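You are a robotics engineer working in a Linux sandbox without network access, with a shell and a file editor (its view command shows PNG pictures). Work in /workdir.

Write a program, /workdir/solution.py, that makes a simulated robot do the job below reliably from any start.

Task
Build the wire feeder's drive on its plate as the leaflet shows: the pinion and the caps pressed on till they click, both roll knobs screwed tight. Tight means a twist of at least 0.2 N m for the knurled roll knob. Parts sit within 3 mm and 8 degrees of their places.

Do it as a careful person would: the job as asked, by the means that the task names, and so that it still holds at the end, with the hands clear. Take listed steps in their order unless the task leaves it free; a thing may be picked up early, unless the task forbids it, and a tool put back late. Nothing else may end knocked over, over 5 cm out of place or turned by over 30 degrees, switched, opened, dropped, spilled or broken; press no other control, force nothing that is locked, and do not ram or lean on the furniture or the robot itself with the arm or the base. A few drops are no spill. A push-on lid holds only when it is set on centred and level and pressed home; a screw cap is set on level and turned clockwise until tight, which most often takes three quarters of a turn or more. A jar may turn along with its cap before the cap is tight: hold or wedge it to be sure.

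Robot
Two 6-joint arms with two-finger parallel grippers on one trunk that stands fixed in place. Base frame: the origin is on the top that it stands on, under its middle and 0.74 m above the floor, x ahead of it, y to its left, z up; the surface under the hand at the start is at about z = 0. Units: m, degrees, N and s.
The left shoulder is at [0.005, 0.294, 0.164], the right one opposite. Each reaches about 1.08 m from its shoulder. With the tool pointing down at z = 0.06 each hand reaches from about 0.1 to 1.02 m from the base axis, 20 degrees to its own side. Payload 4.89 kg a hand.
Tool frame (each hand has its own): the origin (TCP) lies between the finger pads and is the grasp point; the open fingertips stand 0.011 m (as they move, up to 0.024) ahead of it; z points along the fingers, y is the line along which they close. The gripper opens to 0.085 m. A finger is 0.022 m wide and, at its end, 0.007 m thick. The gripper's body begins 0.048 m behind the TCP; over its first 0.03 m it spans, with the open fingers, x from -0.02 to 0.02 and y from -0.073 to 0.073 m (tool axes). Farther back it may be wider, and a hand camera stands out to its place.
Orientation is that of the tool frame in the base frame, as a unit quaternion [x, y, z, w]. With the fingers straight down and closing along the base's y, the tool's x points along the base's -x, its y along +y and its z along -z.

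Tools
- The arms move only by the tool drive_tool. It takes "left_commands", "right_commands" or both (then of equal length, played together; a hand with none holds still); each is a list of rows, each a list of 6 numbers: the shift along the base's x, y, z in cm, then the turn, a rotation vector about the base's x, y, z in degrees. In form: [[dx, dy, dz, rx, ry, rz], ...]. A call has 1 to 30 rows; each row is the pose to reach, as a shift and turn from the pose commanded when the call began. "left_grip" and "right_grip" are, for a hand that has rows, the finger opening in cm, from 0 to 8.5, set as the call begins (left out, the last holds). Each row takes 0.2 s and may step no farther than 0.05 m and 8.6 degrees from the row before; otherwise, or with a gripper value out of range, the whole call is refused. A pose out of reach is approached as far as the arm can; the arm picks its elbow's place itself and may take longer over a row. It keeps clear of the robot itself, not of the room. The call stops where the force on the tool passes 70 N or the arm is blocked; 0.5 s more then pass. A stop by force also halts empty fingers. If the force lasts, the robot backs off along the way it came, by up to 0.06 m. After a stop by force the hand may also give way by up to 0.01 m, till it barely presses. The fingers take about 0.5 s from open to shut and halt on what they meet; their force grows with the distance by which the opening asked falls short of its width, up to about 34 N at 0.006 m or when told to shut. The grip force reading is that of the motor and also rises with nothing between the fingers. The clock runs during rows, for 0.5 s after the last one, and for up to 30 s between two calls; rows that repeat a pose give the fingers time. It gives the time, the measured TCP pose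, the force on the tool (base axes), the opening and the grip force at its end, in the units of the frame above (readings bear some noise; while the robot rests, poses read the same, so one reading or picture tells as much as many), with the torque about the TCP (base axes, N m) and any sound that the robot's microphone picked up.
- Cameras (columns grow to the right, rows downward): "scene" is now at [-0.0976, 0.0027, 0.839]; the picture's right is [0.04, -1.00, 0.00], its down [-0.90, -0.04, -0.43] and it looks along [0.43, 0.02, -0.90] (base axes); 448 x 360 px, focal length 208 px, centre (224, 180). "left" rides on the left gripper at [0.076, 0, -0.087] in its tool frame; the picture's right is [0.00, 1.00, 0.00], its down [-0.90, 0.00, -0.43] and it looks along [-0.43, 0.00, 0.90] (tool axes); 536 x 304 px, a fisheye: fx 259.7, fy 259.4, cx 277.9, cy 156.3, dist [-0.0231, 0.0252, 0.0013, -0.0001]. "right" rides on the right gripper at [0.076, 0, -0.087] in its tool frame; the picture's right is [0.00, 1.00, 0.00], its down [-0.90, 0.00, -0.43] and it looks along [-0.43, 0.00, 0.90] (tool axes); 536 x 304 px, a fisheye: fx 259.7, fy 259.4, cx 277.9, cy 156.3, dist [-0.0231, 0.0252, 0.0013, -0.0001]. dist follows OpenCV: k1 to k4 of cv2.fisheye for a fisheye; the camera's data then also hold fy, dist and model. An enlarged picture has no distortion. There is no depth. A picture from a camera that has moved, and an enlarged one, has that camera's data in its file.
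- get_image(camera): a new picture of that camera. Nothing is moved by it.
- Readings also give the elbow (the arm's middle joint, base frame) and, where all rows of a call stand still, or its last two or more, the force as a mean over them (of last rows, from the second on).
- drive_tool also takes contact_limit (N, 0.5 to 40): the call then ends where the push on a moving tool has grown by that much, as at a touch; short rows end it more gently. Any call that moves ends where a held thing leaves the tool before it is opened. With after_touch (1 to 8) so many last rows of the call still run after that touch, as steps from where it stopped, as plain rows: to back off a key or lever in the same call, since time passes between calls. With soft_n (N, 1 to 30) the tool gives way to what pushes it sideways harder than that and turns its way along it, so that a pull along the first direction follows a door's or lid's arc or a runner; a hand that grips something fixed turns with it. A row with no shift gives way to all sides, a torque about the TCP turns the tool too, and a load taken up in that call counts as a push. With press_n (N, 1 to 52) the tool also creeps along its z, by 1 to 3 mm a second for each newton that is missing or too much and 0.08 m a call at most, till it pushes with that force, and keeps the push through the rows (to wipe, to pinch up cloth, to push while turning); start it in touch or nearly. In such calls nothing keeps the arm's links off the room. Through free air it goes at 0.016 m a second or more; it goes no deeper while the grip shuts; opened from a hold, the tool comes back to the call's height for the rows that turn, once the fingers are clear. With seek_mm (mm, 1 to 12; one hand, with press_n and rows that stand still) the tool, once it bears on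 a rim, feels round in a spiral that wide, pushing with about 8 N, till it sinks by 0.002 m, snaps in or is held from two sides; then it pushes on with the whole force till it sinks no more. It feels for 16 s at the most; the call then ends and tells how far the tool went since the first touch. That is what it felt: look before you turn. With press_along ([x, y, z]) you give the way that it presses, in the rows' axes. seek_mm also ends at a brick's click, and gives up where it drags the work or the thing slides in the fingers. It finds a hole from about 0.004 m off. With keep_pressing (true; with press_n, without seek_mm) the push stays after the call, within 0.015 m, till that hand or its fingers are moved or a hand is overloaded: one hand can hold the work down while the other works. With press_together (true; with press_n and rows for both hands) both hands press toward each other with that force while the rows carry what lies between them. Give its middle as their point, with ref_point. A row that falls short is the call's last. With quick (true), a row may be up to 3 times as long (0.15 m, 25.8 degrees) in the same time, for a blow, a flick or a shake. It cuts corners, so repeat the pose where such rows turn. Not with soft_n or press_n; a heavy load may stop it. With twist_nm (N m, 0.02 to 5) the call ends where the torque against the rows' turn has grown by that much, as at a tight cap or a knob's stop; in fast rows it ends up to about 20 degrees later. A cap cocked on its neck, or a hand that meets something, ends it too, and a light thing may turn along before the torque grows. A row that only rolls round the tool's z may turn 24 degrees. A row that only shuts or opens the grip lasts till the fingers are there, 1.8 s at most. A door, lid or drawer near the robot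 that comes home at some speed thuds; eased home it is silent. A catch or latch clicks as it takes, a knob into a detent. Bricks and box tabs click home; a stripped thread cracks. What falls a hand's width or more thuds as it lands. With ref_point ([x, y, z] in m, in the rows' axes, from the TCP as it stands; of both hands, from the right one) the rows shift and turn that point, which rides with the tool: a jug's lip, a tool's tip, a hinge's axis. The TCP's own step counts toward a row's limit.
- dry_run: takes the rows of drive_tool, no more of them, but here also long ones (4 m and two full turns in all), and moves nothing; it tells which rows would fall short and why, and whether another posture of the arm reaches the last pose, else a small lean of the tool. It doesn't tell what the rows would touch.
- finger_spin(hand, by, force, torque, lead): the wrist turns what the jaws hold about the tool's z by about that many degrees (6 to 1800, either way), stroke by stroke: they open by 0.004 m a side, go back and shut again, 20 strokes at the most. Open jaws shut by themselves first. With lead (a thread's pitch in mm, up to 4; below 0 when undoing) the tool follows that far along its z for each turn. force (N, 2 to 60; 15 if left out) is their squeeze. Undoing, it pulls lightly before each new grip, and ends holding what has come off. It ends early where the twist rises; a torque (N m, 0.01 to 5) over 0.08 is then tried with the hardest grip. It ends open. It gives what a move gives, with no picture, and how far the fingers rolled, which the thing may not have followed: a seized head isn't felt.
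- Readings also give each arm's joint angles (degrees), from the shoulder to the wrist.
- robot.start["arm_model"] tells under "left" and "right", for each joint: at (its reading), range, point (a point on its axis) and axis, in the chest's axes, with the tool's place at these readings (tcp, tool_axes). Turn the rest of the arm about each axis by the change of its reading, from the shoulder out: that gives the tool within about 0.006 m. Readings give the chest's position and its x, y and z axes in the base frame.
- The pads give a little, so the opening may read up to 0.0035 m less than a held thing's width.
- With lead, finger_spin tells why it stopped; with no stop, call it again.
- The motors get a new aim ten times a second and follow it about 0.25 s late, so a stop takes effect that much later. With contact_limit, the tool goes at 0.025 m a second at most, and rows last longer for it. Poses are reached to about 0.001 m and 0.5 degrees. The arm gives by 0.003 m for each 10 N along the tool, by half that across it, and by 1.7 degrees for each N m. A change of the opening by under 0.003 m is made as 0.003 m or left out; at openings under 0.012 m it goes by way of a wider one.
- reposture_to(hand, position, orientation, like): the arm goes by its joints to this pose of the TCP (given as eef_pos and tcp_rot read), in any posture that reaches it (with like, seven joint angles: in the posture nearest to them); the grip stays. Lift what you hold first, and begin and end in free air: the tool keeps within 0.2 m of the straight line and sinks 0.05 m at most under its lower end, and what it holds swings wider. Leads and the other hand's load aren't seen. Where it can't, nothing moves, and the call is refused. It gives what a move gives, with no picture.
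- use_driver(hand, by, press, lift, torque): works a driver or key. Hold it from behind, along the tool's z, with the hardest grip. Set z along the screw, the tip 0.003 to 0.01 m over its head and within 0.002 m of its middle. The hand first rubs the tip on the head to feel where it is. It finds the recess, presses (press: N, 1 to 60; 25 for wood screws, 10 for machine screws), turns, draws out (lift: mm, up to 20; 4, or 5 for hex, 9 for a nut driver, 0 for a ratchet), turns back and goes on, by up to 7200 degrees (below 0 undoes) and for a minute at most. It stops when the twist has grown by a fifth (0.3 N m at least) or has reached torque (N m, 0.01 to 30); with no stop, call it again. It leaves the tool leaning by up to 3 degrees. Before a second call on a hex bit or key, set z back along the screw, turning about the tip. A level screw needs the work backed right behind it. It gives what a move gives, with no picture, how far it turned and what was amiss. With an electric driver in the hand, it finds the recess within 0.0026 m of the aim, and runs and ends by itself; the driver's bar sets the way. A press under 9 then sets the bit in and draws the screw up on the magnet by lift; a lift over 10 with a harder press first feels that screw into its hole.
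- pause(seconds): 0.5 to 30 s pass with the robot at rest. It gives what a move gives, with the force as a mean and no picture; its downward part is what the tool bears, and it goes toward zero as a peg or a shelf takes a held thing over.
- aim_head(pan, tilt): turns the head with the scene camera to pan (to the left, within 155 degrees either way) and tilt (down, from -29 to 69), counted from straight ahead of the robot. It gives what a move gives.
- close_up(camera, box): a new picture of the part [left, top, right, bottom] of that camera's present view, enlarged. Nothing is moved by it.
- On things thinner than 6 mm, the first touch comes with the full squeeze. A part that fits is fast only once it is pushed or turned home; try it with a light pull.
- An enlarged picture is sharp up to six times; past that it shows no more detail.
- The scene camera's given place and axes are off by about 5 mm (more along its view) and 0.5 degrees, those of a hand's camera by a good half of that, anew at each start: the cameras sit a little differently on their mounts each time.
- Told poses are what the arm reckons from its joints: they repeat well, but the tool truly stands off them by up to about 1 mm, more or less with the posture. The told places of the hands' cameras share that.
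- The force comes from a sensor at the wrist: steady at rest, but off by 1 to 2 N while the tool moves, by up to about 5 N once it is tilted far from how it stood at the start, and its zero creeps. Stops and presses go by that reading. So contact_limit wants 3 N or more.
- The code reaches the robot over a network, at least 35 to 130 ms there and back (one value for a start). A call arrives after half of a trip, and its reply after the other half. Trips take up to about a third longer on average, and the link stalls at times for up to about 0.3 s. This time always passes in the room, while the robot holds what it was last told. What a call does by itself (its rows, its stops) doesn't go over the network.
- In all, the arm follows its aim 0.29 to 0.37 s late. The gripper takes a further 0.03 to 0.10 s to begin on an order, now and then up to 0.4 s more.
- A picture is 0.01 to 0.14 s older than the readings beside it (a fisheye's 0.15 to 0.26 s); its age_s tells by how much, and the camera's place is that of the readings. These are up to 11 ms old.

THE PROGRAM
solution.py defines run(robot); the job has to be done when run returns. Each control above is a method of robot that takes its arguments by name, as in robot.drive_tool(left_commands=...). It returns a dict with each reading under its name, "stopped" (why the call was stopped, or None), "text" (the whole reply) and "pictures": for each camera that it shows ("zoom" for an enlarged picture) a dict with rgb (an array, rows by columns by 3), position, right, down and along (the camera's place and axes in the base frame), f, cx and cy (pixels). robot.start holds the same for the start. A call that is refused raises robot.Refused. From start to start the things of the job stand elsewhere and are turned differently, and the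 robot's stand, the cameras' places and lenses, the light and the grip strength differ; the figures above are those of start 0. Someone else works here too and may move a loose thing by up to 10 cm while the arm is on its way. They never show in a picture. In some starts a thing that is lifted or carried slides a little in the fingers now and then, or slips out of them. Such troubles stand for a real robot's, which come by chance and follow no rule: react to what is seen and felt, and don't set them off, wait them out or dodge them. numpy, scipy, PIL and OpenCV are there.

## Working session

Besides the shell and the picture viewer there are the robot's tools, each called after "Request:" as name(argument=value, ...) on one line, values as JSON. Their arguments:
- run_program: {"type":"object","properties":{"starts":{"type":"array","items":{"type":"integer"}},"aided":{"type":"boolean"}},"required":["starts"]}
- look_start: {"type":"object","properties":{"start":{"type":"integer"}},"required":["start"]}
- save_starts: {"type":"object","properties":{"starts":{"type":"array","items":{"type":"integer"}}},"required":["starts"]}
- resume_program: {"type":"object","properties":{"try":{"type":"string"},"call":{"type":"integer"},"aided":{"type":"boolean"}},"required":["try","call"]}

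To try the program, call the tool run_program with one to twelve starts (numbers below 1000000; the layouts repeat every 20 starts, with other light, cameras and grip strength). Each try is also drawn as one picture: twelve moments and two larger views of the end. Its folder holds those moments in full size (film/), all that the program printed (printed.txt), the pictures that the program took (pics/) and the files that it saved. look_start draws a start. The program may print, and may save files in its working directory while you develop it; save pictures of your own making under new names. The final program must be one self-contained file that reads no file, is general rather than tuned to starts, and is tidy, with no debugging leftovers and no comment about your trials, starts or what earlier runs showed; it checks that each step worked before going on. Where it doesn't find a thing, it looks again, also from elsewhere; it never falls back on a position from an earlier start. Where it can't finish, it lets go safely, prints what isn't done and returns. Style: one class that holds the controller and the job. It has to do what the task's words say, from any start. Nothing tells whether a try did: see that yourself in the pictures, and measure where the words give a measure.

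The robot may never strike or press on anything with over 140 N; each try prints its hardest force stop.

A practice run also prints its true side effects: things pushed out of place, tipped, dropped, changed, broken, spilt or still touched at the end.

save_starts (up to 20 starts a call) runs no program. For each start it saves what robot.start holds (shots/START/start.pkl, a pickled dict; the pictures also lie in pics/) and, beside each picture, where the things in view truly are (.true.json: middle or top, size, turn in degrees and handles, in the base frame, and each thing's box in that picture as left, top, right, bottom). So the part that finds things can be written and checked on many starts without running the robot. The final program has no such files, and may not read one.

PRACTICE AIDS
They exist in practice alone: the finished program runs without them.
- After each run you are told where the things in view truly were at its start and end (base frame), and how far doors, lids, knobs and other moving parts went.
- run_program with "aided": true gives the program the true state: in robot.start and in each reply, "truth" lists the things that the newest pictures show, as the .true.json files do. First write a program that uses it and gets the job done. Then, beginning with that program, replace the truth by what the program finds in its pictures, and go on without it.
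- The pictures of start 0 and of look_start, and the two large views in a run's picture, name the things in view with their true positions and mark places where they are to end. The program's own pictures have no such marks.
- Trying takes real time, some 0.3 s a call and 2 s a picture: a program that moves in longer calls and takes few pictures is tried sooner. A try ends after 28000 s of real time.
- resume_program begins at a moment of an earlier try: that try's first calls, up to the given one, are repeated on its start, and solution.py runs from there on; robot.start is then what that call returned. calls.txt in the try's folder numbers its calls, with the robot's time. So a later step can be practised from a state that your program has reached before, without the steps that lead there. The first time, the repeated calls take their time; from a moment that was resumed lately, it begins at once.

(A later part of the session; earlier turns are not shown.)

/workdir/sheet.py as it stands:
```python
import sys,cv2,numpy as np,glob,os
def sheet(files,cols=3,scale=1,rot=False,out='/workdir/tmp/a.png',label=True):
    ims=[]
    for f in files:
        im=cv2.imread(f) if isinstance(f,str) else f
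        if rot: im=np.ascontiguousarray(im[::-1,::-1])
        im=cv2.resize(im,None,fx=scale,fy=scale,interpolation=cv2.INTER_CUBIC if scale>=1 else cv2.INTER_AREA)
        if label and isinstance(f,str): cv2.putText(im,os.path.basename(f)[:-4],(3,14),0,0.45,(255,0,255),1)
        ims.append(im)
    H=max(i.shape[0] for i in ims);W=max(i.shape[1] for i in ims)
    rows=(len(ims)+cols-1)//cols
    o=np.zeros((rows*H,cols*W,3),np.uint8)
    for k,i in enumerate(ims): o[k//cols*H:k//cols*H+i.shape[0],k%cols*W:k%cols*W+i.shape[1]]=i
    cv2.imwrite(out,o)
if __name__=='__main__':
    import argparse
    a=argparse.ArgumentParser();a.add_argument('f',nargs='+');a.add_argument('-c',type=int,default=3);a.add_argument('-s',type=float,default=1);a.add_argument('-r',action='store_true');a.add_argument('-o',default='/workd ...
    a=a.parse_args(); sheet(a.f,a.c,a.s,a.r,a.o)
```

```bash
cd /workdir; ls; wc -l geo.py src/*.py solution.py dev.py measure.py sheet.py; cat geo.py
```

```text
__pycache__
build.py
dev.py
geo.py
m_parts.py
m_plate.py
m_plate2.py
main.py
measure.py
pics
runs
sheet.py
shots
solution.py
src
start0
tmp
  293 geo.py
  194 src/control.py
  141 src/models.py
   96 solution.py
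   81 dev.py
   60 measure.py
   18 sheet.py
  883 total
from types import SimpleNamespace as Record

import cv2
import numpy as np
from scipy.spatial.transform import Rotation

MM = 0.001


def pose(position=(0, 0, 0), rotation=None):
    matrix = np.eye(4)
    matrix[:3, 3] = position
    if rotation is not None:
        matrix[:3, :3] = rotation
    return matrix


def turn(axis, degrees):
    return Rotation.from_euler(axis, degrees, degrees=True).as_matrix()


def flat(x, y, z, yaw=0.0):
    return pose((x, y, z), turn("z", yaw))


def yaw_of(frame):
    return np.degrees(np.arctan2(frame[1, 0], frame[0, 0]))


def moved(frame, points):
    return np.asarray(points, float) @ frame[:3, :3].T + frame[:3, 3]


def inverse(frame):
    return pose(-frame[:3, :3].T @ frame[:3, 3], frame[:3, :3].T)


def nudged(frame, step):
    """The frame after a shift (m) and a turn (rad), both in its own axes."""
    return frame @ pose(step[:3], Rotation.from_rotvec(step[3:]).as_matrix())


def unit(vectors):
    return vectors / (np.linalg.norm(vectors, axis=-1, keepdims=True) + 1e-12)


def loft(*rings):
    """A convex solid through parallel rings of corners (mm), with its faces and edges."""
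    rings = np.array(rings, float) * MM
    corners, ahead = rings.reshape(-1, 3), np.roll(rings, -1, 1)
    middle = corners.mean(0)
    sides = unit(np.cross((ahead - rings)[1:], np.diff(rings, axis=0)))
    sides *= np.sign(np.sum(sides * (rings[:-1] - middle), 2, keepdims=True))
    cap = np.broadcast_to(unit(rings[-1].mean(0) - rings[0].mean(0)), rings[:1].shape)
    bands = np.concatenate([-cap, sides, cap])
    edges = np.concatenate([np.stack([rings[:-1], rings[1:], sides, np.roll(sides, 1, 1)], 2),
                            np.stack([rings, ahead, bands[:-1], bands[1:]], 2)]).reshape(-1, 4, 3)
    normals = np.vstack([sides.reshape(-1, 3), -cap[0, 0], cap[0, 0]])
    return [Record(edges=edges, normals=normals, offsets=(corners @ normals.T).max(0), corners=corners,
                   middle=middle, radius=np.linalg.norm(corners - middle, axis=1).max())]


def ring(centre, radius, axis=2, count=36):
    angles = np.arange(count) * 2 * np.pi / count
    circle = np.stack([np.cos(angles), np.sin(angles), 0 * angles], 1) * radius
    return np.roll(circle, axis + 1, 1) + centre


def post(x, y, *profile):
    """An upright solid of revolution through (height, radius) pairs."""
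    return loft(*[ring((x, y, z), radius, count=36 if profile[0][1] > 7 else 20) for z, radius in profile])


def rod(axis, height, *profile):
    """A lying solid of revolution along x or y through (place, radius) pairs."""
    return loft(*[ring(np.eye(3)[axis] * place + (0, 0, height), radius, axis, 20) for place, radius in profile])


def rectangle(x0, x1, y0, y1, z, inset=0.0):
    return [(x0 + inset, y0 + inset, z), (x1 - inset, y0 + inset, z), (x1 - inset, y1 - inset, z),
            (x0 + inset, y1 - inset, z)]


def block(x0, x1, y0, y1, z0, z1):
    return loft(rectangle(x0, x1, y0, y1, z0), rectangle(x0, x1, y0, y1, z1))


def bore(x, y, z, radius):
    """The rim of a hole in a top face: edges without a solid."""
    rim = ring((x, y, z), radius, count=24) * MM
    up = np.broadcast_to((0, 0, 1.0), rim.shape)
    return [Record(edges=np.stack([rim, np.roll(rim, -1, 0), up, -up], 1), normals=None)]


def shape(pieces, spacing=1.5, counts=None):
    """Solids plus points sampled along all their edges."""
    edges = np.concatenate([piece.edges for piece in pieces])
    span = edges[:, 1] - edges[:, 0]
    if counts is None:
        counts = np.maximum(1, np.round(np.linalg.norm(span, axis=1) / (spacing * MM))).astype(int)
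    index = np.repeat(np.arange(len(edges)), counts)
    share = np.concatenate([(np.arange(n) + 0.5) / n for n in counts])
    faces = edges[index, 2:]
    return Record(solids=[piece for piece in pieces if piece.normals is not None],
                  points=edges[index, 0] + span[index] * share[:, None], tangents=unit(span[index]), faces=faces,
                  crease=np.sum(faces[:, 0] * faces[:, 1], 1) < 0.8, counts=counts)


def hidden(points, eye, bodies, margin=-0.25 * MM):
    """Which points are hidden from the eye by the (shape, pose) bodies."""
    result = np.zeros(len(points), bool)
    for body, frame in bodies:
        back = inverse(frame)
        start, end = moved(back, points), moved(back, eye)
        ray = end - start
        length2 = np.sum(ray * ray, 1)
        for solid in body.solids:
            share = np.clip(np.sum((solid.middle - start) * ray, 1) / length2, 0, 1)
            gap = np.linalg.norm(start + ray * share[:, None] - solid.middle, axis=1)
            near = np.flatnonzero((gap < solid.radius + margin) & ~result)
            if len(near):
                room = solid.offsets + margin - start[near] @ solid.normals.T
                rate = ray[near] @ solid.normals.T
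                crossing = room / np.where(np.abs(rate) < 1e-12, 1e-12, rate)
                enters = np.where(rate <= -1e-12, crossing, 0).max(1)
                leaves = np.where(rate > -1e-12, crossing, 1).min(1)
                result[near] = enters < leaves
    return result


def view_of(picture):
    frame = pose(picture["position"], np.array([picture["right"], picture["down"], picture["along"]]).T)
    frame[:3, :3] = Rotation.from_matrix(frame[:3, :3]).as_matrix()
    lens = np.array(picture["dist"]) if picture.get("model") == "fisheye" else None
    return Record(frame=frame, focal=np.array([picture["f"], picture.get("fy", picture["f"])]),
                  centre=np.array([picture["cx"], picture["cy"]]) - 0.5, lens=lens,
                  rgb=np.asarray(picture["rgb"]), cache={})


def pixels(view, points, frame=None):
    local = moved(inverse(view.frame if frame is None else frame), points)
    plane = local[..., :2] / np.maximum(local[..., 2:], 1e-3)
    if view.lens is not None:
        radius = np.linalg.norm(plane, axis=-1, keepdims=True) + 1e-12
        angle = np.arctan(radius)
        plane = plane / radius * angle * np.polyval(np.r_[view.lens[::-1], 1], angle ** 2)
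    return plane * view.focal + view.centre


def inside(view, places, border=3):
    height, width = view.rgb.shape[:2]
    return np.all((places > border) & (places < (width - 1 - border, height - 1 - border)), -1)


def sample(image, places):
    places = np.ascontiguousarray(places, np.float32)
    return cv2.remap(image, places, None, cv2.INTER_LINEAR, borderMode=cv2.BORDER_REPLICATE)


def toned(view, blur):
    """The picture, blurred, on a scale on which dark and bright edges count alike."""
    if blur not in view.cache:
        view.cache[blur] = cv2.GaussianBlur(np.log(view.rgb.astype(np.float32) + 25), (0, 0), blur)
    return view.cache[blur]


def contour(view, body, frame, others=()):
    """Indices of the body's edge points that the view should show."""
    eye = view.frame[:3, 3]
    facing = np.einsum("nkj,nj->nk", body.faces, moved(inverse(frame), eye) - body.points) > 0
    index = np.flatnonzero((facing[:, 0] != facing[:, 1]) | (body.crease & facing[:, 0]))
    index = index[inside(view, pixels(view, moved(frame, body.points[index])))]
    index = index[~hidden(moved(frame, body.points[index]), eye, [(body, frame)])]
    return index[~hidden(moved(frame, body.points[index]), eye, others, 0.8 * MM)]


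def edge_axes(view, body, frame, index):
    """Pixels of edge points, with the edge's direction and normal in the picture."""
    places = pixels(view, moved(frame, body.points[index]))
    along = unit(pixels(view, moved(frame, body.points[index] + body.tangents[index] * 0.1 * MM)) - places)
    return places, along, along[:, ::-1] * (1, -1)


def pixel_size(view, point):
    return np.linalg.norm(point - view.frame[:3, 3]) / view.focal[0]


def find_edges(view, body, frame, reach, others=()):
    """For each visible edge point, the best picture edge within reach (m) across it."""
    index = contour(view, body, frame, others)
    if len(index) < 4:
        return None
    places, along, across = edge_axes(view, body, frame, index)
    size = pixel_size(view, moved(frame, body.points[index].mean(0)))
    half = int(max(3, np.ceil(reach / size)))
    steps, taps = np.arange(-half - 1, half + 2), np.linspace(-1, 1, 5) * max(1.0, 0.7 * MM / size)
    grid = places[:, None] + across[:, None] * steps[:, None]
    profile = np.mean([sample(toned(view, 1.0), grid + along[:, None] * tap) for tap in taps], 0)
    slope = np.linalg.norm(profile[:, 2:] - profile[:, :-2], axis=2)
    peak = (slope[:, 1:-1] >= slope[:, 2:]) & (slope[:, 1:-1] > slope[:, :-2])
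    merit = np.sqrt(slope[:, 1:-1]) * peak * np.exp(-0.5 * (steps[2:-2] / (0.7 * half)) ** 2)
    best, rows = merit.argmax(1) + 1, np.arange(len(index))
    before, top, after = (slope[rows, best + k] for k in (-1, 0, 1))
    offset = steps[best + 1] + np.clip(0.5 * (before - after) / (before - 2 * top + after - 1e-9), -1, 1)
    weight = top ** 2 / (top ** 2 + 0.06 ** 2) * (merit.max(1) > 0)
    return Record(view=view, index=index, points=body.points[index], across=across, weight=weight, size=size,
                  found=places + across * offset[:, None])


def misfit(match, frame, camera=None):
    """How far (m) the model's edges lie from the matched picture edges."""
    places = pixels(match.view, moved(frame, match.points), camera)
    return np.sum((places - match.found) * match.across, 1) * match.size


def solve(residuals, weights, start, spread, noise):
    """Robust least squares that keeps each unknown within about its spread of zero; gives values and errors."""
    values, spread = np.array(start, float), np.asarray(spread, float)
    base = residuals(values)
    slopes = np.stack([(residuals(values + 1e-6 * row) - base) / 1e-6 for row in np.eye(len(values))], 1) * spread
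    change = np.zeros(len(values))
    for widen in (4, 3, 2, 1.5, 1, 1, 1, 1):
        error = base + slopes @ change
        gain = weights / (1 + (error / (noise * widen)) ** 2) ** 2 / (4 * noise) ** 2
        normal = slopes.T @ (slopes * gain[:, None]) + np.eye(len(values))
        change -= np.linalg.solve(normal, slopes.T @ (gain * error) + values / spread + change)
    return values + change * spread, np.sqrt(np.diag(np.linalg.inv(normal))) * spread


def edge_field(view, blur):
    """Per pixel, the edge direction as a doubled angle, of length near 1 where there is a clear edge."""
    if ("field", blur) not in view.cache:
        image = toned(view, blur)
        gx, gy = (cv2.Sobel(image, cv2.CV_32F, *order) * blur / 8 for order in ((1, 0), (0, 1)))
        xx, yy, xy = (gx * gx).sum(2), (gy * gy).sum(2), (gx * gy).sum(2)
        view.cache["field", blur] = np.dstack([xx - yy, 2 * xy]) / (xx + yy + 0.03 ** 2)[..., None]
    return view.cache["field", blur]


def agreement(view, blur, places, across):
    field = sample(edge_field(view, blur), places)
    return field[..., 0] * (across[:, 0] ** 2 - across[:, 1] ** 2) + field[..., 1] * 2 * across[:, 0] * across[:, 1]


def search(view, body, frame, reach, step, yaws=(0,), others=(), axes=(0, 1)):
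    """The pose, among shifts within reach and the given turns, whose edges agree best with the picture."""
    blur = float(np.clip(round(0.6 * step / pixel_size(view, frame[:3, 3])), 1, 8))
    line = np.arange(-round(reach / step), round(reach / step) + 1) * step
    shifts = np.array([(a, b) for a in line for b in line if np.hypot(a, b) <= reach + step / 2])
    best, best_score = frame, -1.0
    for yaw in yaws:
        trial = frame @ flat(0, 0, 0, yaw)
        index = contour(view, body, trial, others)
        if len(index) < 10:
            continue
        index = index[::1 + len(index) // 400]
        places, _, across = edge_axes(view, body, trial, index)
        points = moved(trial, body.points[index])
        slopes = np.array([pixels(view, points + frame[:3, axis] * MM) - places for axis in axes]) / MM
        scores = agreement(view, blur, places + np.tensordot(shifts, slopes, 1), across).mean(1)
        if scores.max() > best_score:
            best_score = scores.max()
            best = pose(trial[:3, 3] + frame[:3, list(axes)] @ shifts[scores.argmax()], trial[:3, :3])
    return best, best_score


def fit(view, body, frame, spread, reaches, others=(), expected=None):
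    """Refines a pose on the picture's edges; spread (mm, degrees) tells how far from the expected it may be."""
    expected = frame if expected is None else expected
    spread = np.r_[np.array(spread[:3]) * MM, np.radians(spread[3:])] + 1e-7
    offset = inverse(expected) @ frame
    values = np.r_[offset[:3, 3], Rotation.from_matrix(offset[:3, :3]).as_rotvec()]
    for reach in reaches:
        match = find_edges(view, body, nudged(expected, values), reach * MM, others)
        if match is None:
            return frame, 0.0
        values, _ = solve(lambda v: misfit(match, nudged(expected, v)), match.weight, values, spread,
                          max(0.2 * reach * MM, 0.15 * MM, 0.5 * match.size))
    frame = nudged(expected, values)
    close = np.abs(misfit(match, frame)) < max(0.45 * MM, 0.8 * match.size)
    return frame, float(np.mean(close * match.weight))


def distance(points, bodies):
    """A lower bound on the least distance from the points to the bodies; below zero where they cut in."""
    least = 0.03
    for body, frame in bodies:
        local = moved(inverse(frame), points)
        for solid in body.solids:
            near = local[np.linalg.norm(local - solid.middle, axis=1) < solid.radius + least]
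            if len(near):
                least = min(least, (near @ solid.normals.T - solid.offsets).max(1).min())
    return least
```

```bash
cd /workdir; cat src/models.py; cat src/control.py
```

```text
def pocket(x, y, half_x, half_y):
    wall = [(0, 0), (3.05, 0), (3.05, 5), (1.45, 5), (0, 2.5)]
    pieces = []
    for side in (1, -1):
        pieces += loft(*[[(x + side * (half_x + out), y + end * (half_y + 3.05), z) for out, z in wall]
                         for end in (1, -1)])
        pieces += loft(*[[(x + end * half_x, y + side * (half_y + out), z) for out, z in wall] for end in (1, -1)])
    return pieces


def pin(x, y, foot, top, radius, lead, tip):
    return post(x, y, (foot, radius), (top - lead, radius), (top, tip))


def plate_shape():
    rounding = ((-10, 1.5), (-9.55, 0.45), (-8.5, 0), (-1.5, 0), (-0.45, 0.45), (0, 1.5))
    pieces = loft(*[rectangle(-101.1, 101.1, -80.9, 80.9, z, inset) for z, inset in rounding])
    pieces += pin(0, MOTOR_Y, 0, 19.9, 4.95, 2.3, 3.5) + pocket(0, WIRE_Y, 14.25, 6.3)
    for side in (1, -1):
        pieces += pin(side * SHAFT[0], SHAFT[1], 0, 24.2, 4.95, 2.5, 4)
        pieces += pin(side * SHAFT[0], SHAFT[1], 24.2, 32.35, 4, 1.75, 2.95)
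        pieces += pin(side * PIVOT[0], PIVOT[1], 0, 32.85, 4.95, 2.3, 3.5)
        pieces += pin(side * STOP[0], STOP[1], 0, 11.95, 2.97, 1.6, 1.95)
        pieces += pocket(side * GUIDE_X, WIRE_Y, 11.28, 8.28)
        pieces += pocket(side * TENSIONER[0], TENSIONER[1], 9.3, 12.25)
    return shape(pieces, 2.0)


def disc(radius, foot, top, hole):
    return post(0, 0, (foot, radius), (top, radius)) + bore(0, 0, top, hole)


def cap(radius):
    return post(0, 0, (0, radius), (11.8, radius), (13.2, 0.6 * radius), (14, 0.15 * radius))


def nosed_guide():
    return block(-10.75, 10.75, -7.8, 7.8, 0, 25.8) + rod(0, 17, (10.75, 4.9), (15, 4.9), (26, 2.2))


def tensioner():
    return (block(-8.7, 8.7, -11.75, 11.75, 0, 23.75) + rod(1, 12.7, (-24, 4.6), (-11.75, 4.6))
            + rod(1, 12.7, (11.75, 3.5), (16.5, 3.5)) + rod(1, 12.7, (16.5, 10), (29.9, 10)))


def lever(side):
    """A pressure arm, with its origin under the roll's axle."""
    pieces = post(0, 0, (0, 11.4), (10, 11.4)) + pin(0, 0, 10, 32.85, 4, 2.3, 2.8)
    for centre, top, hole in ((PIVOT, 23.25, 5.27), (STOP, 19.2, 3.87)):
        end = np.subtract(centre, AXLE) * (side, 1)
        across = unit(end)[::-1] * (7.35, -7.35)
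        pieces += post(*end, (0, 9.9), (top, 9.9)) + bore(*end, top, hole)
        pieces += loft(*[[(*corner, z) for corner in (across, end + across, end - across, -across)] for z in (0, 8.95)])
    return pieces


def lever_grips(side):
    pivot, stop = (np.subtract(centre, AXLE) * (side, 1) for centre in (PIVOT, STOP))
    return [grip(8, 14), grip(20, 11.5, at=pivot), grip(20, 10.5, at=stop)]


def grip(width, tips, at=(0, 0), closing=None):
    """Where to hold a part (mm): its width there, the fingertips' height, and for flat sides the closing line."""
    return Record(width=width * MM, tips=tips * MM, at=np.array(at) * MM, closing=closing)


def kind(name, pieces, colour, grips, symmetry=None, fastening=None):
    """A kind of part; symmetry is the turn after which it looks the same, None for a round one."""
    body = shape(pieces, 1.2)
    corners = np.vstack([solid.corners for solid in body.solids])
    return Record(name=name, body=body, colour=colour, grips=grips, symmetry=symmetry, fastening=fastening,
                  height=corners[:, 2].max(), radius=np.hypot(*corners[:, :2].T).max(),
                  middle=(corners.min(0) + corners.max(0)) / 2)


def seat(part, x, y, z, entry, yaw=0):
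    """A part's place on the plate; entry is how high above it the part first meets its pin or pocket (mm)."""
    where = "" if x == 0 or part.name.split()[0] in ("left", "right", "inlet", "outlet") else "left " if x < 0 else "right "
    return Record(kind=part, name=where + part.name, frame=flat(x * MM, y * MM, z * MM, yaw), entry=entry * MM)


def tip_reach(opening):
    """How far the fingertips stand ahead of the TCP at this opening."""
    return np.sqrt(0.0575 ** 2 - (opening / 2 - 0.0057) ** 2) - 0.033


@lru_cache(None)
def hand_shape(opening_mm):
    """The fingers (first) and the rest of the hand, in the tool frame."""
    half, tip = opening_mm / 2, tip_reach(opening_mm * MM) / MM
    fingers, rest = [], []
    for side in (1, -1):
        for x, inner, outer, low, high in ((11.2, 0, 7.5, 0, 38), (11.2, 7, 13.5, 5.5, 42)):
            fingers += block(-x, x, side * (half + inner), side * (half + outer), tip - high, tip - low)
        fingers += loft(rectangle(-15, 15, side * (half + 1), side * (half + 15), tip - 38),
                        rectangle(-16, 16, side * (half + 1), side * (half + 32), tip - 45))
        rest += loft(rectangle(-16, 16, side * (half + 1), side * (half + 32), tip - 45),
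                     rectangle(-20, 20, side * 5, side * 71, tip - 85))
        rest += block(-20, 20, 0, side * 71, -100, tip - 85)
    rest += post(0, 0, (-250, 42), (-100, 42)) + block(-55, -28, -17, 17, -125, -84)
    camera = block(62, 99, -22, 22, -122, -84)
    return shape(fingers, 2.5), shape(fingers + rest, 6), shape(fingers + rest + camera, 5)


# The plate's frame (mm): origin in the middle of its top, x along the wire, y toward the leaflet.
PLATE_HEIGHT = 66 * MM
MOTOR_Y, WIRE_Y, GUIDE_X = -50.0, -8.37, 79.33
SHAFT, AXLE, PIVOT = (37.67, -28.2), (37.7, 11.4), (17.85, 43.15)
STOP, TENSIONER = (81.3, 25.35), (81.35, 61.1)
PLATE = plate_shape()
PLATE_STAND = shape(block(-101, 101, -81, 81, -66, -1) + block(-119, 119, -81, 81, -66, -57), 20)

PINION = kind("motor pinion", post(0, 0, (0, 23.4), (10, 23.4)) + disc(10.85, 10, 21.65, 5.3), "brass",
              [grip(22, 11.5)], fastening="press")
GEAR = kind("roll gear", disc(20.1, 0, 10, 5.27), "black", [grip(39, 2)])
INLET = kind("inlet guide", nosed_guide(), "pale", [grip(16, 12, closing=90)], 360)
CENTRE = kind("centre guide", block(-13.6, 13.6, -5.8, 5.8, 0, 26.7), "brass", [grip(12, 13, closing=90)], 180)
OUTLET = kind("outlet guide", nosed_guide(), "copper", [grip(16, 12, closing=90)], 360)
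LEFT_ARM = kind("left pressure arm", lever(-1), "green", lever_grips(-1), 360)
RIGHT_ARM = kind("right pressure arm", lever(1), "green", lever_grips(1), 360)
SPRING = kind("spring tensioner", tensioner(), "red", [grip(18, 9, closing=0)], 360)
FEED_ROLL = kind("feed roll", disc(19.25, 0.4, 13.55, 5.27), "pale", [grip(39, 3)])
PRESSURE_ROLL = kind("pressure roll", disc(19, 0.3, 13.55, 4.27), "brass", [grip(38, 3)])
KNOB = kind("roll knob", post(0, 0, (0, 8.6), (4.5, 8.6)) + disc(13.4, 4.5, 17.8, 4.27), "black", [grip(27, 6.5)],
            fastening="screw")
AXLE_CAP = kind("axle cap", cap(9.87), "yellow", [grip(20, 2.5)], fastening="press")
PIVOT_CAP = kind("pivot cap", cap(8.4), "blue", [grip(17, 2.5)], fastening="press")

# The leaflet's steps 2 to 11.
SEATS = [seat(PINION, 0, MOTOR_Y, 0, 20),
         *[seat(GEAR, side * SHAFT[0], SHAFT[1], 0, 32.4) for side in (-1, 1)],
         seat(OUTLET, GUIDE_X, WIRE_Y, 0, 5, 180), seat(CENTRE, 0, WIRE_Y, 0, 5), seat(INLET, -GUIDE_X, WIRE_Y, 0, 5),
         seat(LEFT_ARM, -AXLE[0], AXLE[1], 0, 33), seat(RIGHT_ARM, *AXLE, 0, 33),
         *[seat(SPRING, side * TENSIONER[0], TENSIONER[1], 0, 5) for side in (-1, 1)],
         *[seat(FEED_ROLL, side * SHAFT[0], SHAFT[1], 10, 22.4) for side in (-1, 1)],
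         *[seat(PRESSURE_ROLL, side * AXLE[0], AXLE[1], 10, 23) for side in (-1, 1)],
         *[seat(KNOB, side * SHAFT[0], SHAFT[1], 24, 8.4) for side in (-1, 1)],
         *[seat(AXLE_CAP, side * AXLE[0], AXLE[1], 24, 9) for side in (-1, 1)],
         *[seat(PIVOT_CAP, side * PIVOT[0], PIVOT[1], 24, 9) for side in (-1, 1)]]


SIDE = {"left": 1, "right": -1}
OTHER = {"left": "right", "right": "left"}
OPEN = 0.085
CARRY_HEIGHT = 0.155


def stance(position, yaw, lean=0.0):
    """A tool pose as x, y, z, yaw and lean; lean tips the fingers about their closing line, away from the camera."""
    return np.r_[position, yaw, lean].astype(float)


def frame_of(target):
    return pose(target[:3], turn("z", target[3]) @ turn("y", 180 - target[4]))


class WireDriveBuilder:
    """Drives the robot and builds the wire drive."""

    class_placeholder = None

    def __init__(self, robot):
        self.robot = robot
        self.state = dict(robot.start)
        self.shoulder = {hand: np.array(robot.start["arm_model"][hand]["point"][0][:2]) for hand in SIDE}
        self.lens = {hand: view_of(robot.start["pictures"][hand]) for hand in SIDE}
        self.mount = {hand: inverse(self.tool(hand)) @ self.lens[hand].frame for hand in SIDE}
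        self.mount_error = {hand: np.zeros(6) for hand in SIDE}
        self.plate = {}
        self.leaflet = []
        self.loose = []
        self.fitted = []

    # Controller

    def call(self, control, **arguments):
        reply = getattr(self.robot, control)(**arguments)
        self.state.update(reply)
        return reply

    def tool(self, hand):
        return pose(self.state[hand + "_eef_pos"], Rotation.from_quat(self.state[hand + "_tcp_rot"]).as_matrix())

    def opening(self, hand):
        return self.state[hand + "_gripper_width"]

    def heading(self, hand, position):
        """The yaw at which the wrist is in the middle of its range, with the hand at this position."""
        dx, dy = position[:2] - self.shoulder[hand]
        return np.degrees(np.arctan2(dy, dx) + SIDE[hand] * np.arcsin(min(0.7, 0.134 / np.hypot(dx, dy))))

    def unwound(self, hand, position, yaw):
        middle = self.heading(hand, position)
        return middle + (yaw - middle + 180) % 360 - 180

    def here(self, hand):
        tool = self.tool(hand)
        yaw = np.degrees(np.arctan2(-tool[0, 1], tool[1, 1]))
        angles = self.state[hand + "_joint angles"]
        wound = SIDE[hand] * (angles[-1] - angles[0])
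        return stance(tool[:3, 3], wound + (yaw - wound + 180) % 360 - 180,
                      np.degrees(np.arctan2(-tool[2, 0], -tool[2, 2])))

    def rows_to(self, hand, targets):
        tool = self.tool(hand)
        turns = Rotation.from_matrix([frame_of(target)[:3, :3] @ tool[:3, :3].T for target in targets])
        return np.hstack([(np.array(targets)[:, :3] - tool[:3, 3]) * 100, turns.as_rotvec(degrees=True)])

    def drive(self, hand, rows, opening=None, **options):
        options[hand + "_commands"] = np.round(rows, 4).tolist()
        if opening is not None:
            options[hand + "_grip"] = float(np.clip(opening, 0, OPEN) * 100)
        return self.call("drive_tool", **options)

    def divided(self, hand, route, step, swing):
        points = [self.here(hand)]
        for target in route:
            change = target - points[-1]
            count = int(np.ceil(max(np.linalg.norm(change[:3]) / step, np.hypot(*change[3:]) / swing, 0.1)))
            points += list(np.linspace(points[-1], target, count + 1)[1:])
        return points[1:]

    def move(self, hand, *route, opening=None, step=0.04, **options):
        """Moves through the stances; false if the hand was stopped or fell short."""
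        points = self.divided(hand, route, step, 7.5)
        while points:
            part, points = points[:22], points[22:]
            reply = self.drive(hand, self.rows_to(hand, part + ([] if points else part[-1:] * 2)), opening, **options)
            if reply["stopped"] or np.linalg.norm(self.here(hand)[:3] - part[-1][:3]) > 0.006:
                return False
        return True

    def settle(self, hand, target):
        for _ in range(3):
            error = self.here(hand) - target
            if np.linalg.norm(error[:2]) < 0.25 * MM and abs(error[2]) < 0.6 * MM and abs(error[3]) < 0.3:
                break
            self.move(hand, target)

    def reaches(self, hand, *route):
        rows = self.rows_to(hand, self.divided(hand, route, 1.0, 60))
        steps = np.vstack([np.zeros(3), rows[:, 3:]])
        for i in range(1, len(steps)):
            other_way = steps[i] - 360 * unit(steps[i])
            if np.linalg.norm(other_way - steps[i - 1]) < np.linalg.norm(steps[i] - steps[i - 1]):
                steps[i] = other_way
        rows[:, 3:] = steps[1:]
        return "every row is in reach" in self.robot.dry_run(**{hand + "_commands": rows.tolist()})["text"]

    def set_grip(self, hand, opening):
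        return self.drive(hand, np.zeros((2, 6)), opening)

    def raised(self, target, height):
        return np.r_[target[:2], max(target[2], height), target[3:]]

    def travel(self, hand, target, opening=None):
        height = max(CARRY_HEIGHT, 0)
        return self.move(hand, self.raised(self.here(hand), height), self.raised(target, height), target, opening=opening)

    def park(self, hand):
        place = np.array([0.40, SIDE[hand] * 0.42, 0.33])
        here = self.here(hand)
        if np.linalg.norm(here[:3] - place) > 0.01:
            self.move(hand, self.raised(here, 0.19), stance(place, 0))

    # Seeing

    def camera(self, hand, target=None):
        tool = self.tool(hand) if target is None else frame_of(target)
        return nudged(tool @ self.mount[hand], self.mount_error[hand])

    def close_up(self, hand, point, size):
        """An enlarged picture from a hand's camera that shows about size (m) around the point."""
        lens, camera = self.lens[hand], self.camera(hand)
        height, width = lens.rgb.shape[:2]
        half = int(np.clip(lens.focal[0] * np.arctan(size / 2 / np.linalg.norm(point - camera[:3, 3])),
                           width / 12, height / 2))
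        u, v = np.clip(pixels(lens, point, camera), half, (width - half, height - half)).astype(int).tolist()
        view = view_of(self.robot.close_up(camera=hand, box=[u - half, v - half, u + half, v + half])["pictures"]["zoom"])
        view.told, view.frame = view.frame, nudged(view.frame, self.mount_error[hand])
        view.hand = [(hand_shape(round(self.opening(hand) / MM))[1], self.tool(hand))]
        return view

    def facing(self, hand, point, yaw, lean, range_):
        """The stance from which the hand's camera looks straight at the point from that far."""
        camera = frame_of(stance((0, 0, 0), yaw, lean)) @ self.mount[hand]
        return stance(point - camera[:3, 2] * range_ - camera[:3, 3], yaw, lean)

    def calibrate(self, hand):
        """Finds the plate as this arm reckons it and the true seat of its camera, from several sides."""
        plate, views, frames = self.plate[hand], [], []
        for yaw, lean, range_ in ((0, -22, 0.25), (50, 0, 0.23), (-30, 18, 0.21), (-110, 0, 0.23)):
            target = self.facing(hand, plate[:3, 3], yaw * SIDE[hand], lean, range_)
            self.move(hand, self.raised(self.here(hand), 0.17), target, opening=OPEN)
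            view = self.close_up(hand, plate[:3, 3], 0.22)
            frame, _ = search(view, PLATE, plate, 0.008 if views else 0.02, 0.002, (0,) if views else (-2, 0, 2), view.hand)
            frame, quality = fit(view, PLATE, frame, (5, 5, 5, 1, 1, 2), (4, 3, 2, 1.2, 0.8), view.hand)
            print(hand, "calib", round(quality, 2), (frame[:3, 3] * 1000).round(1), round(yaw_of(frame), 2))
            if quality > 0.3:
                plate = plate if views else flat(*frame[:2, 3], PLATE_HEIGHT, yaw_of(frame))
                views.append(view)
                frames.append(frame)
        matches = [find_edges(view, PLATE, frame, 0.7 * MM, view.hand) for view, frame in zip(views, frames)]

        def residuals(values):
            cameras = [nudged(nudged(view.told, values[6:12]), error) for view, error in zip(views, values[12:].reshape(-1, 6))]
            return np.concatenate([misfit(match, nudged(plate, values[:6]), camera) for match, camera in zip(matches, cameras)])

        spread = np.r_[[0.01, 0.01, 0.002, 0.002, 0.002, 0.05], [0.004] * 3, [0.008] * 3, ([0.0002] * 3 + [0.0004] * 3) * len(views)]
        values, weights = np.zeros(len(spread)), np.concatenate([match.weight for match in matches])
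        for noise in (3, 1, 0.3, 0.15):
            values, _ = solve(residuals, weights, values, spread, noise * MM)
        self.plate[hand], self.mount_error[hand] = nudged(plate, values[:6]), values[6:12]
        print(hand, "plate", (self.plate[hand][:3, 3] * 1000).round(2), round(yaw_of(self.plate[hand]), 2), self.plate[hand][2, :2].round(4), "mount", (values[6:9] * 1000).round(2), np.degrees(values[9:12]).round(2), "views", (values[12:].reshape(-1, 6)[:, :3] * 1000).round(2).tolist())

    def assembly(self, hand, plate=None):
        plate = self.plate[hand] if plate is None else plate
        return [(seat.kind.body, plate @ seat.frame) for seat in self.fitted]

    def obstacles(self, hand, but=None):
        return ([(PLATE, self.plate[hand]), (PLATE_STAND, self.plate[hand])] + self.assembly(hand) + self.leaflet
                + [(part.kind.body, part.frame) for part in self.loose if part is not but])

    def room(self, target, opening, obstacles):
        """The clearance that the hand has at this stance."""
        fingers, _, whole = hand_shape(round(opening / MM))
        return distance(moved(frame_of(target), np.vstack([fingers.points, whole.points])), obstacles)

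    def holding_stance(self, hand, frame, hold, yaw, lean=0.0):
        """The stance that holds a part with this pose by this grip."""
        tips = moved(frame, np.r_[hold.at, hold.tips + 0.011 * abs(np.sin(np.radians(lean)))])
        yaw = self.unwound(hand, tips, yaw)
        return stance(tips - frame_of(stance(tips, yaw, lean))[:3, 2] * tip_reach(hold.width), yaw, lean)
```

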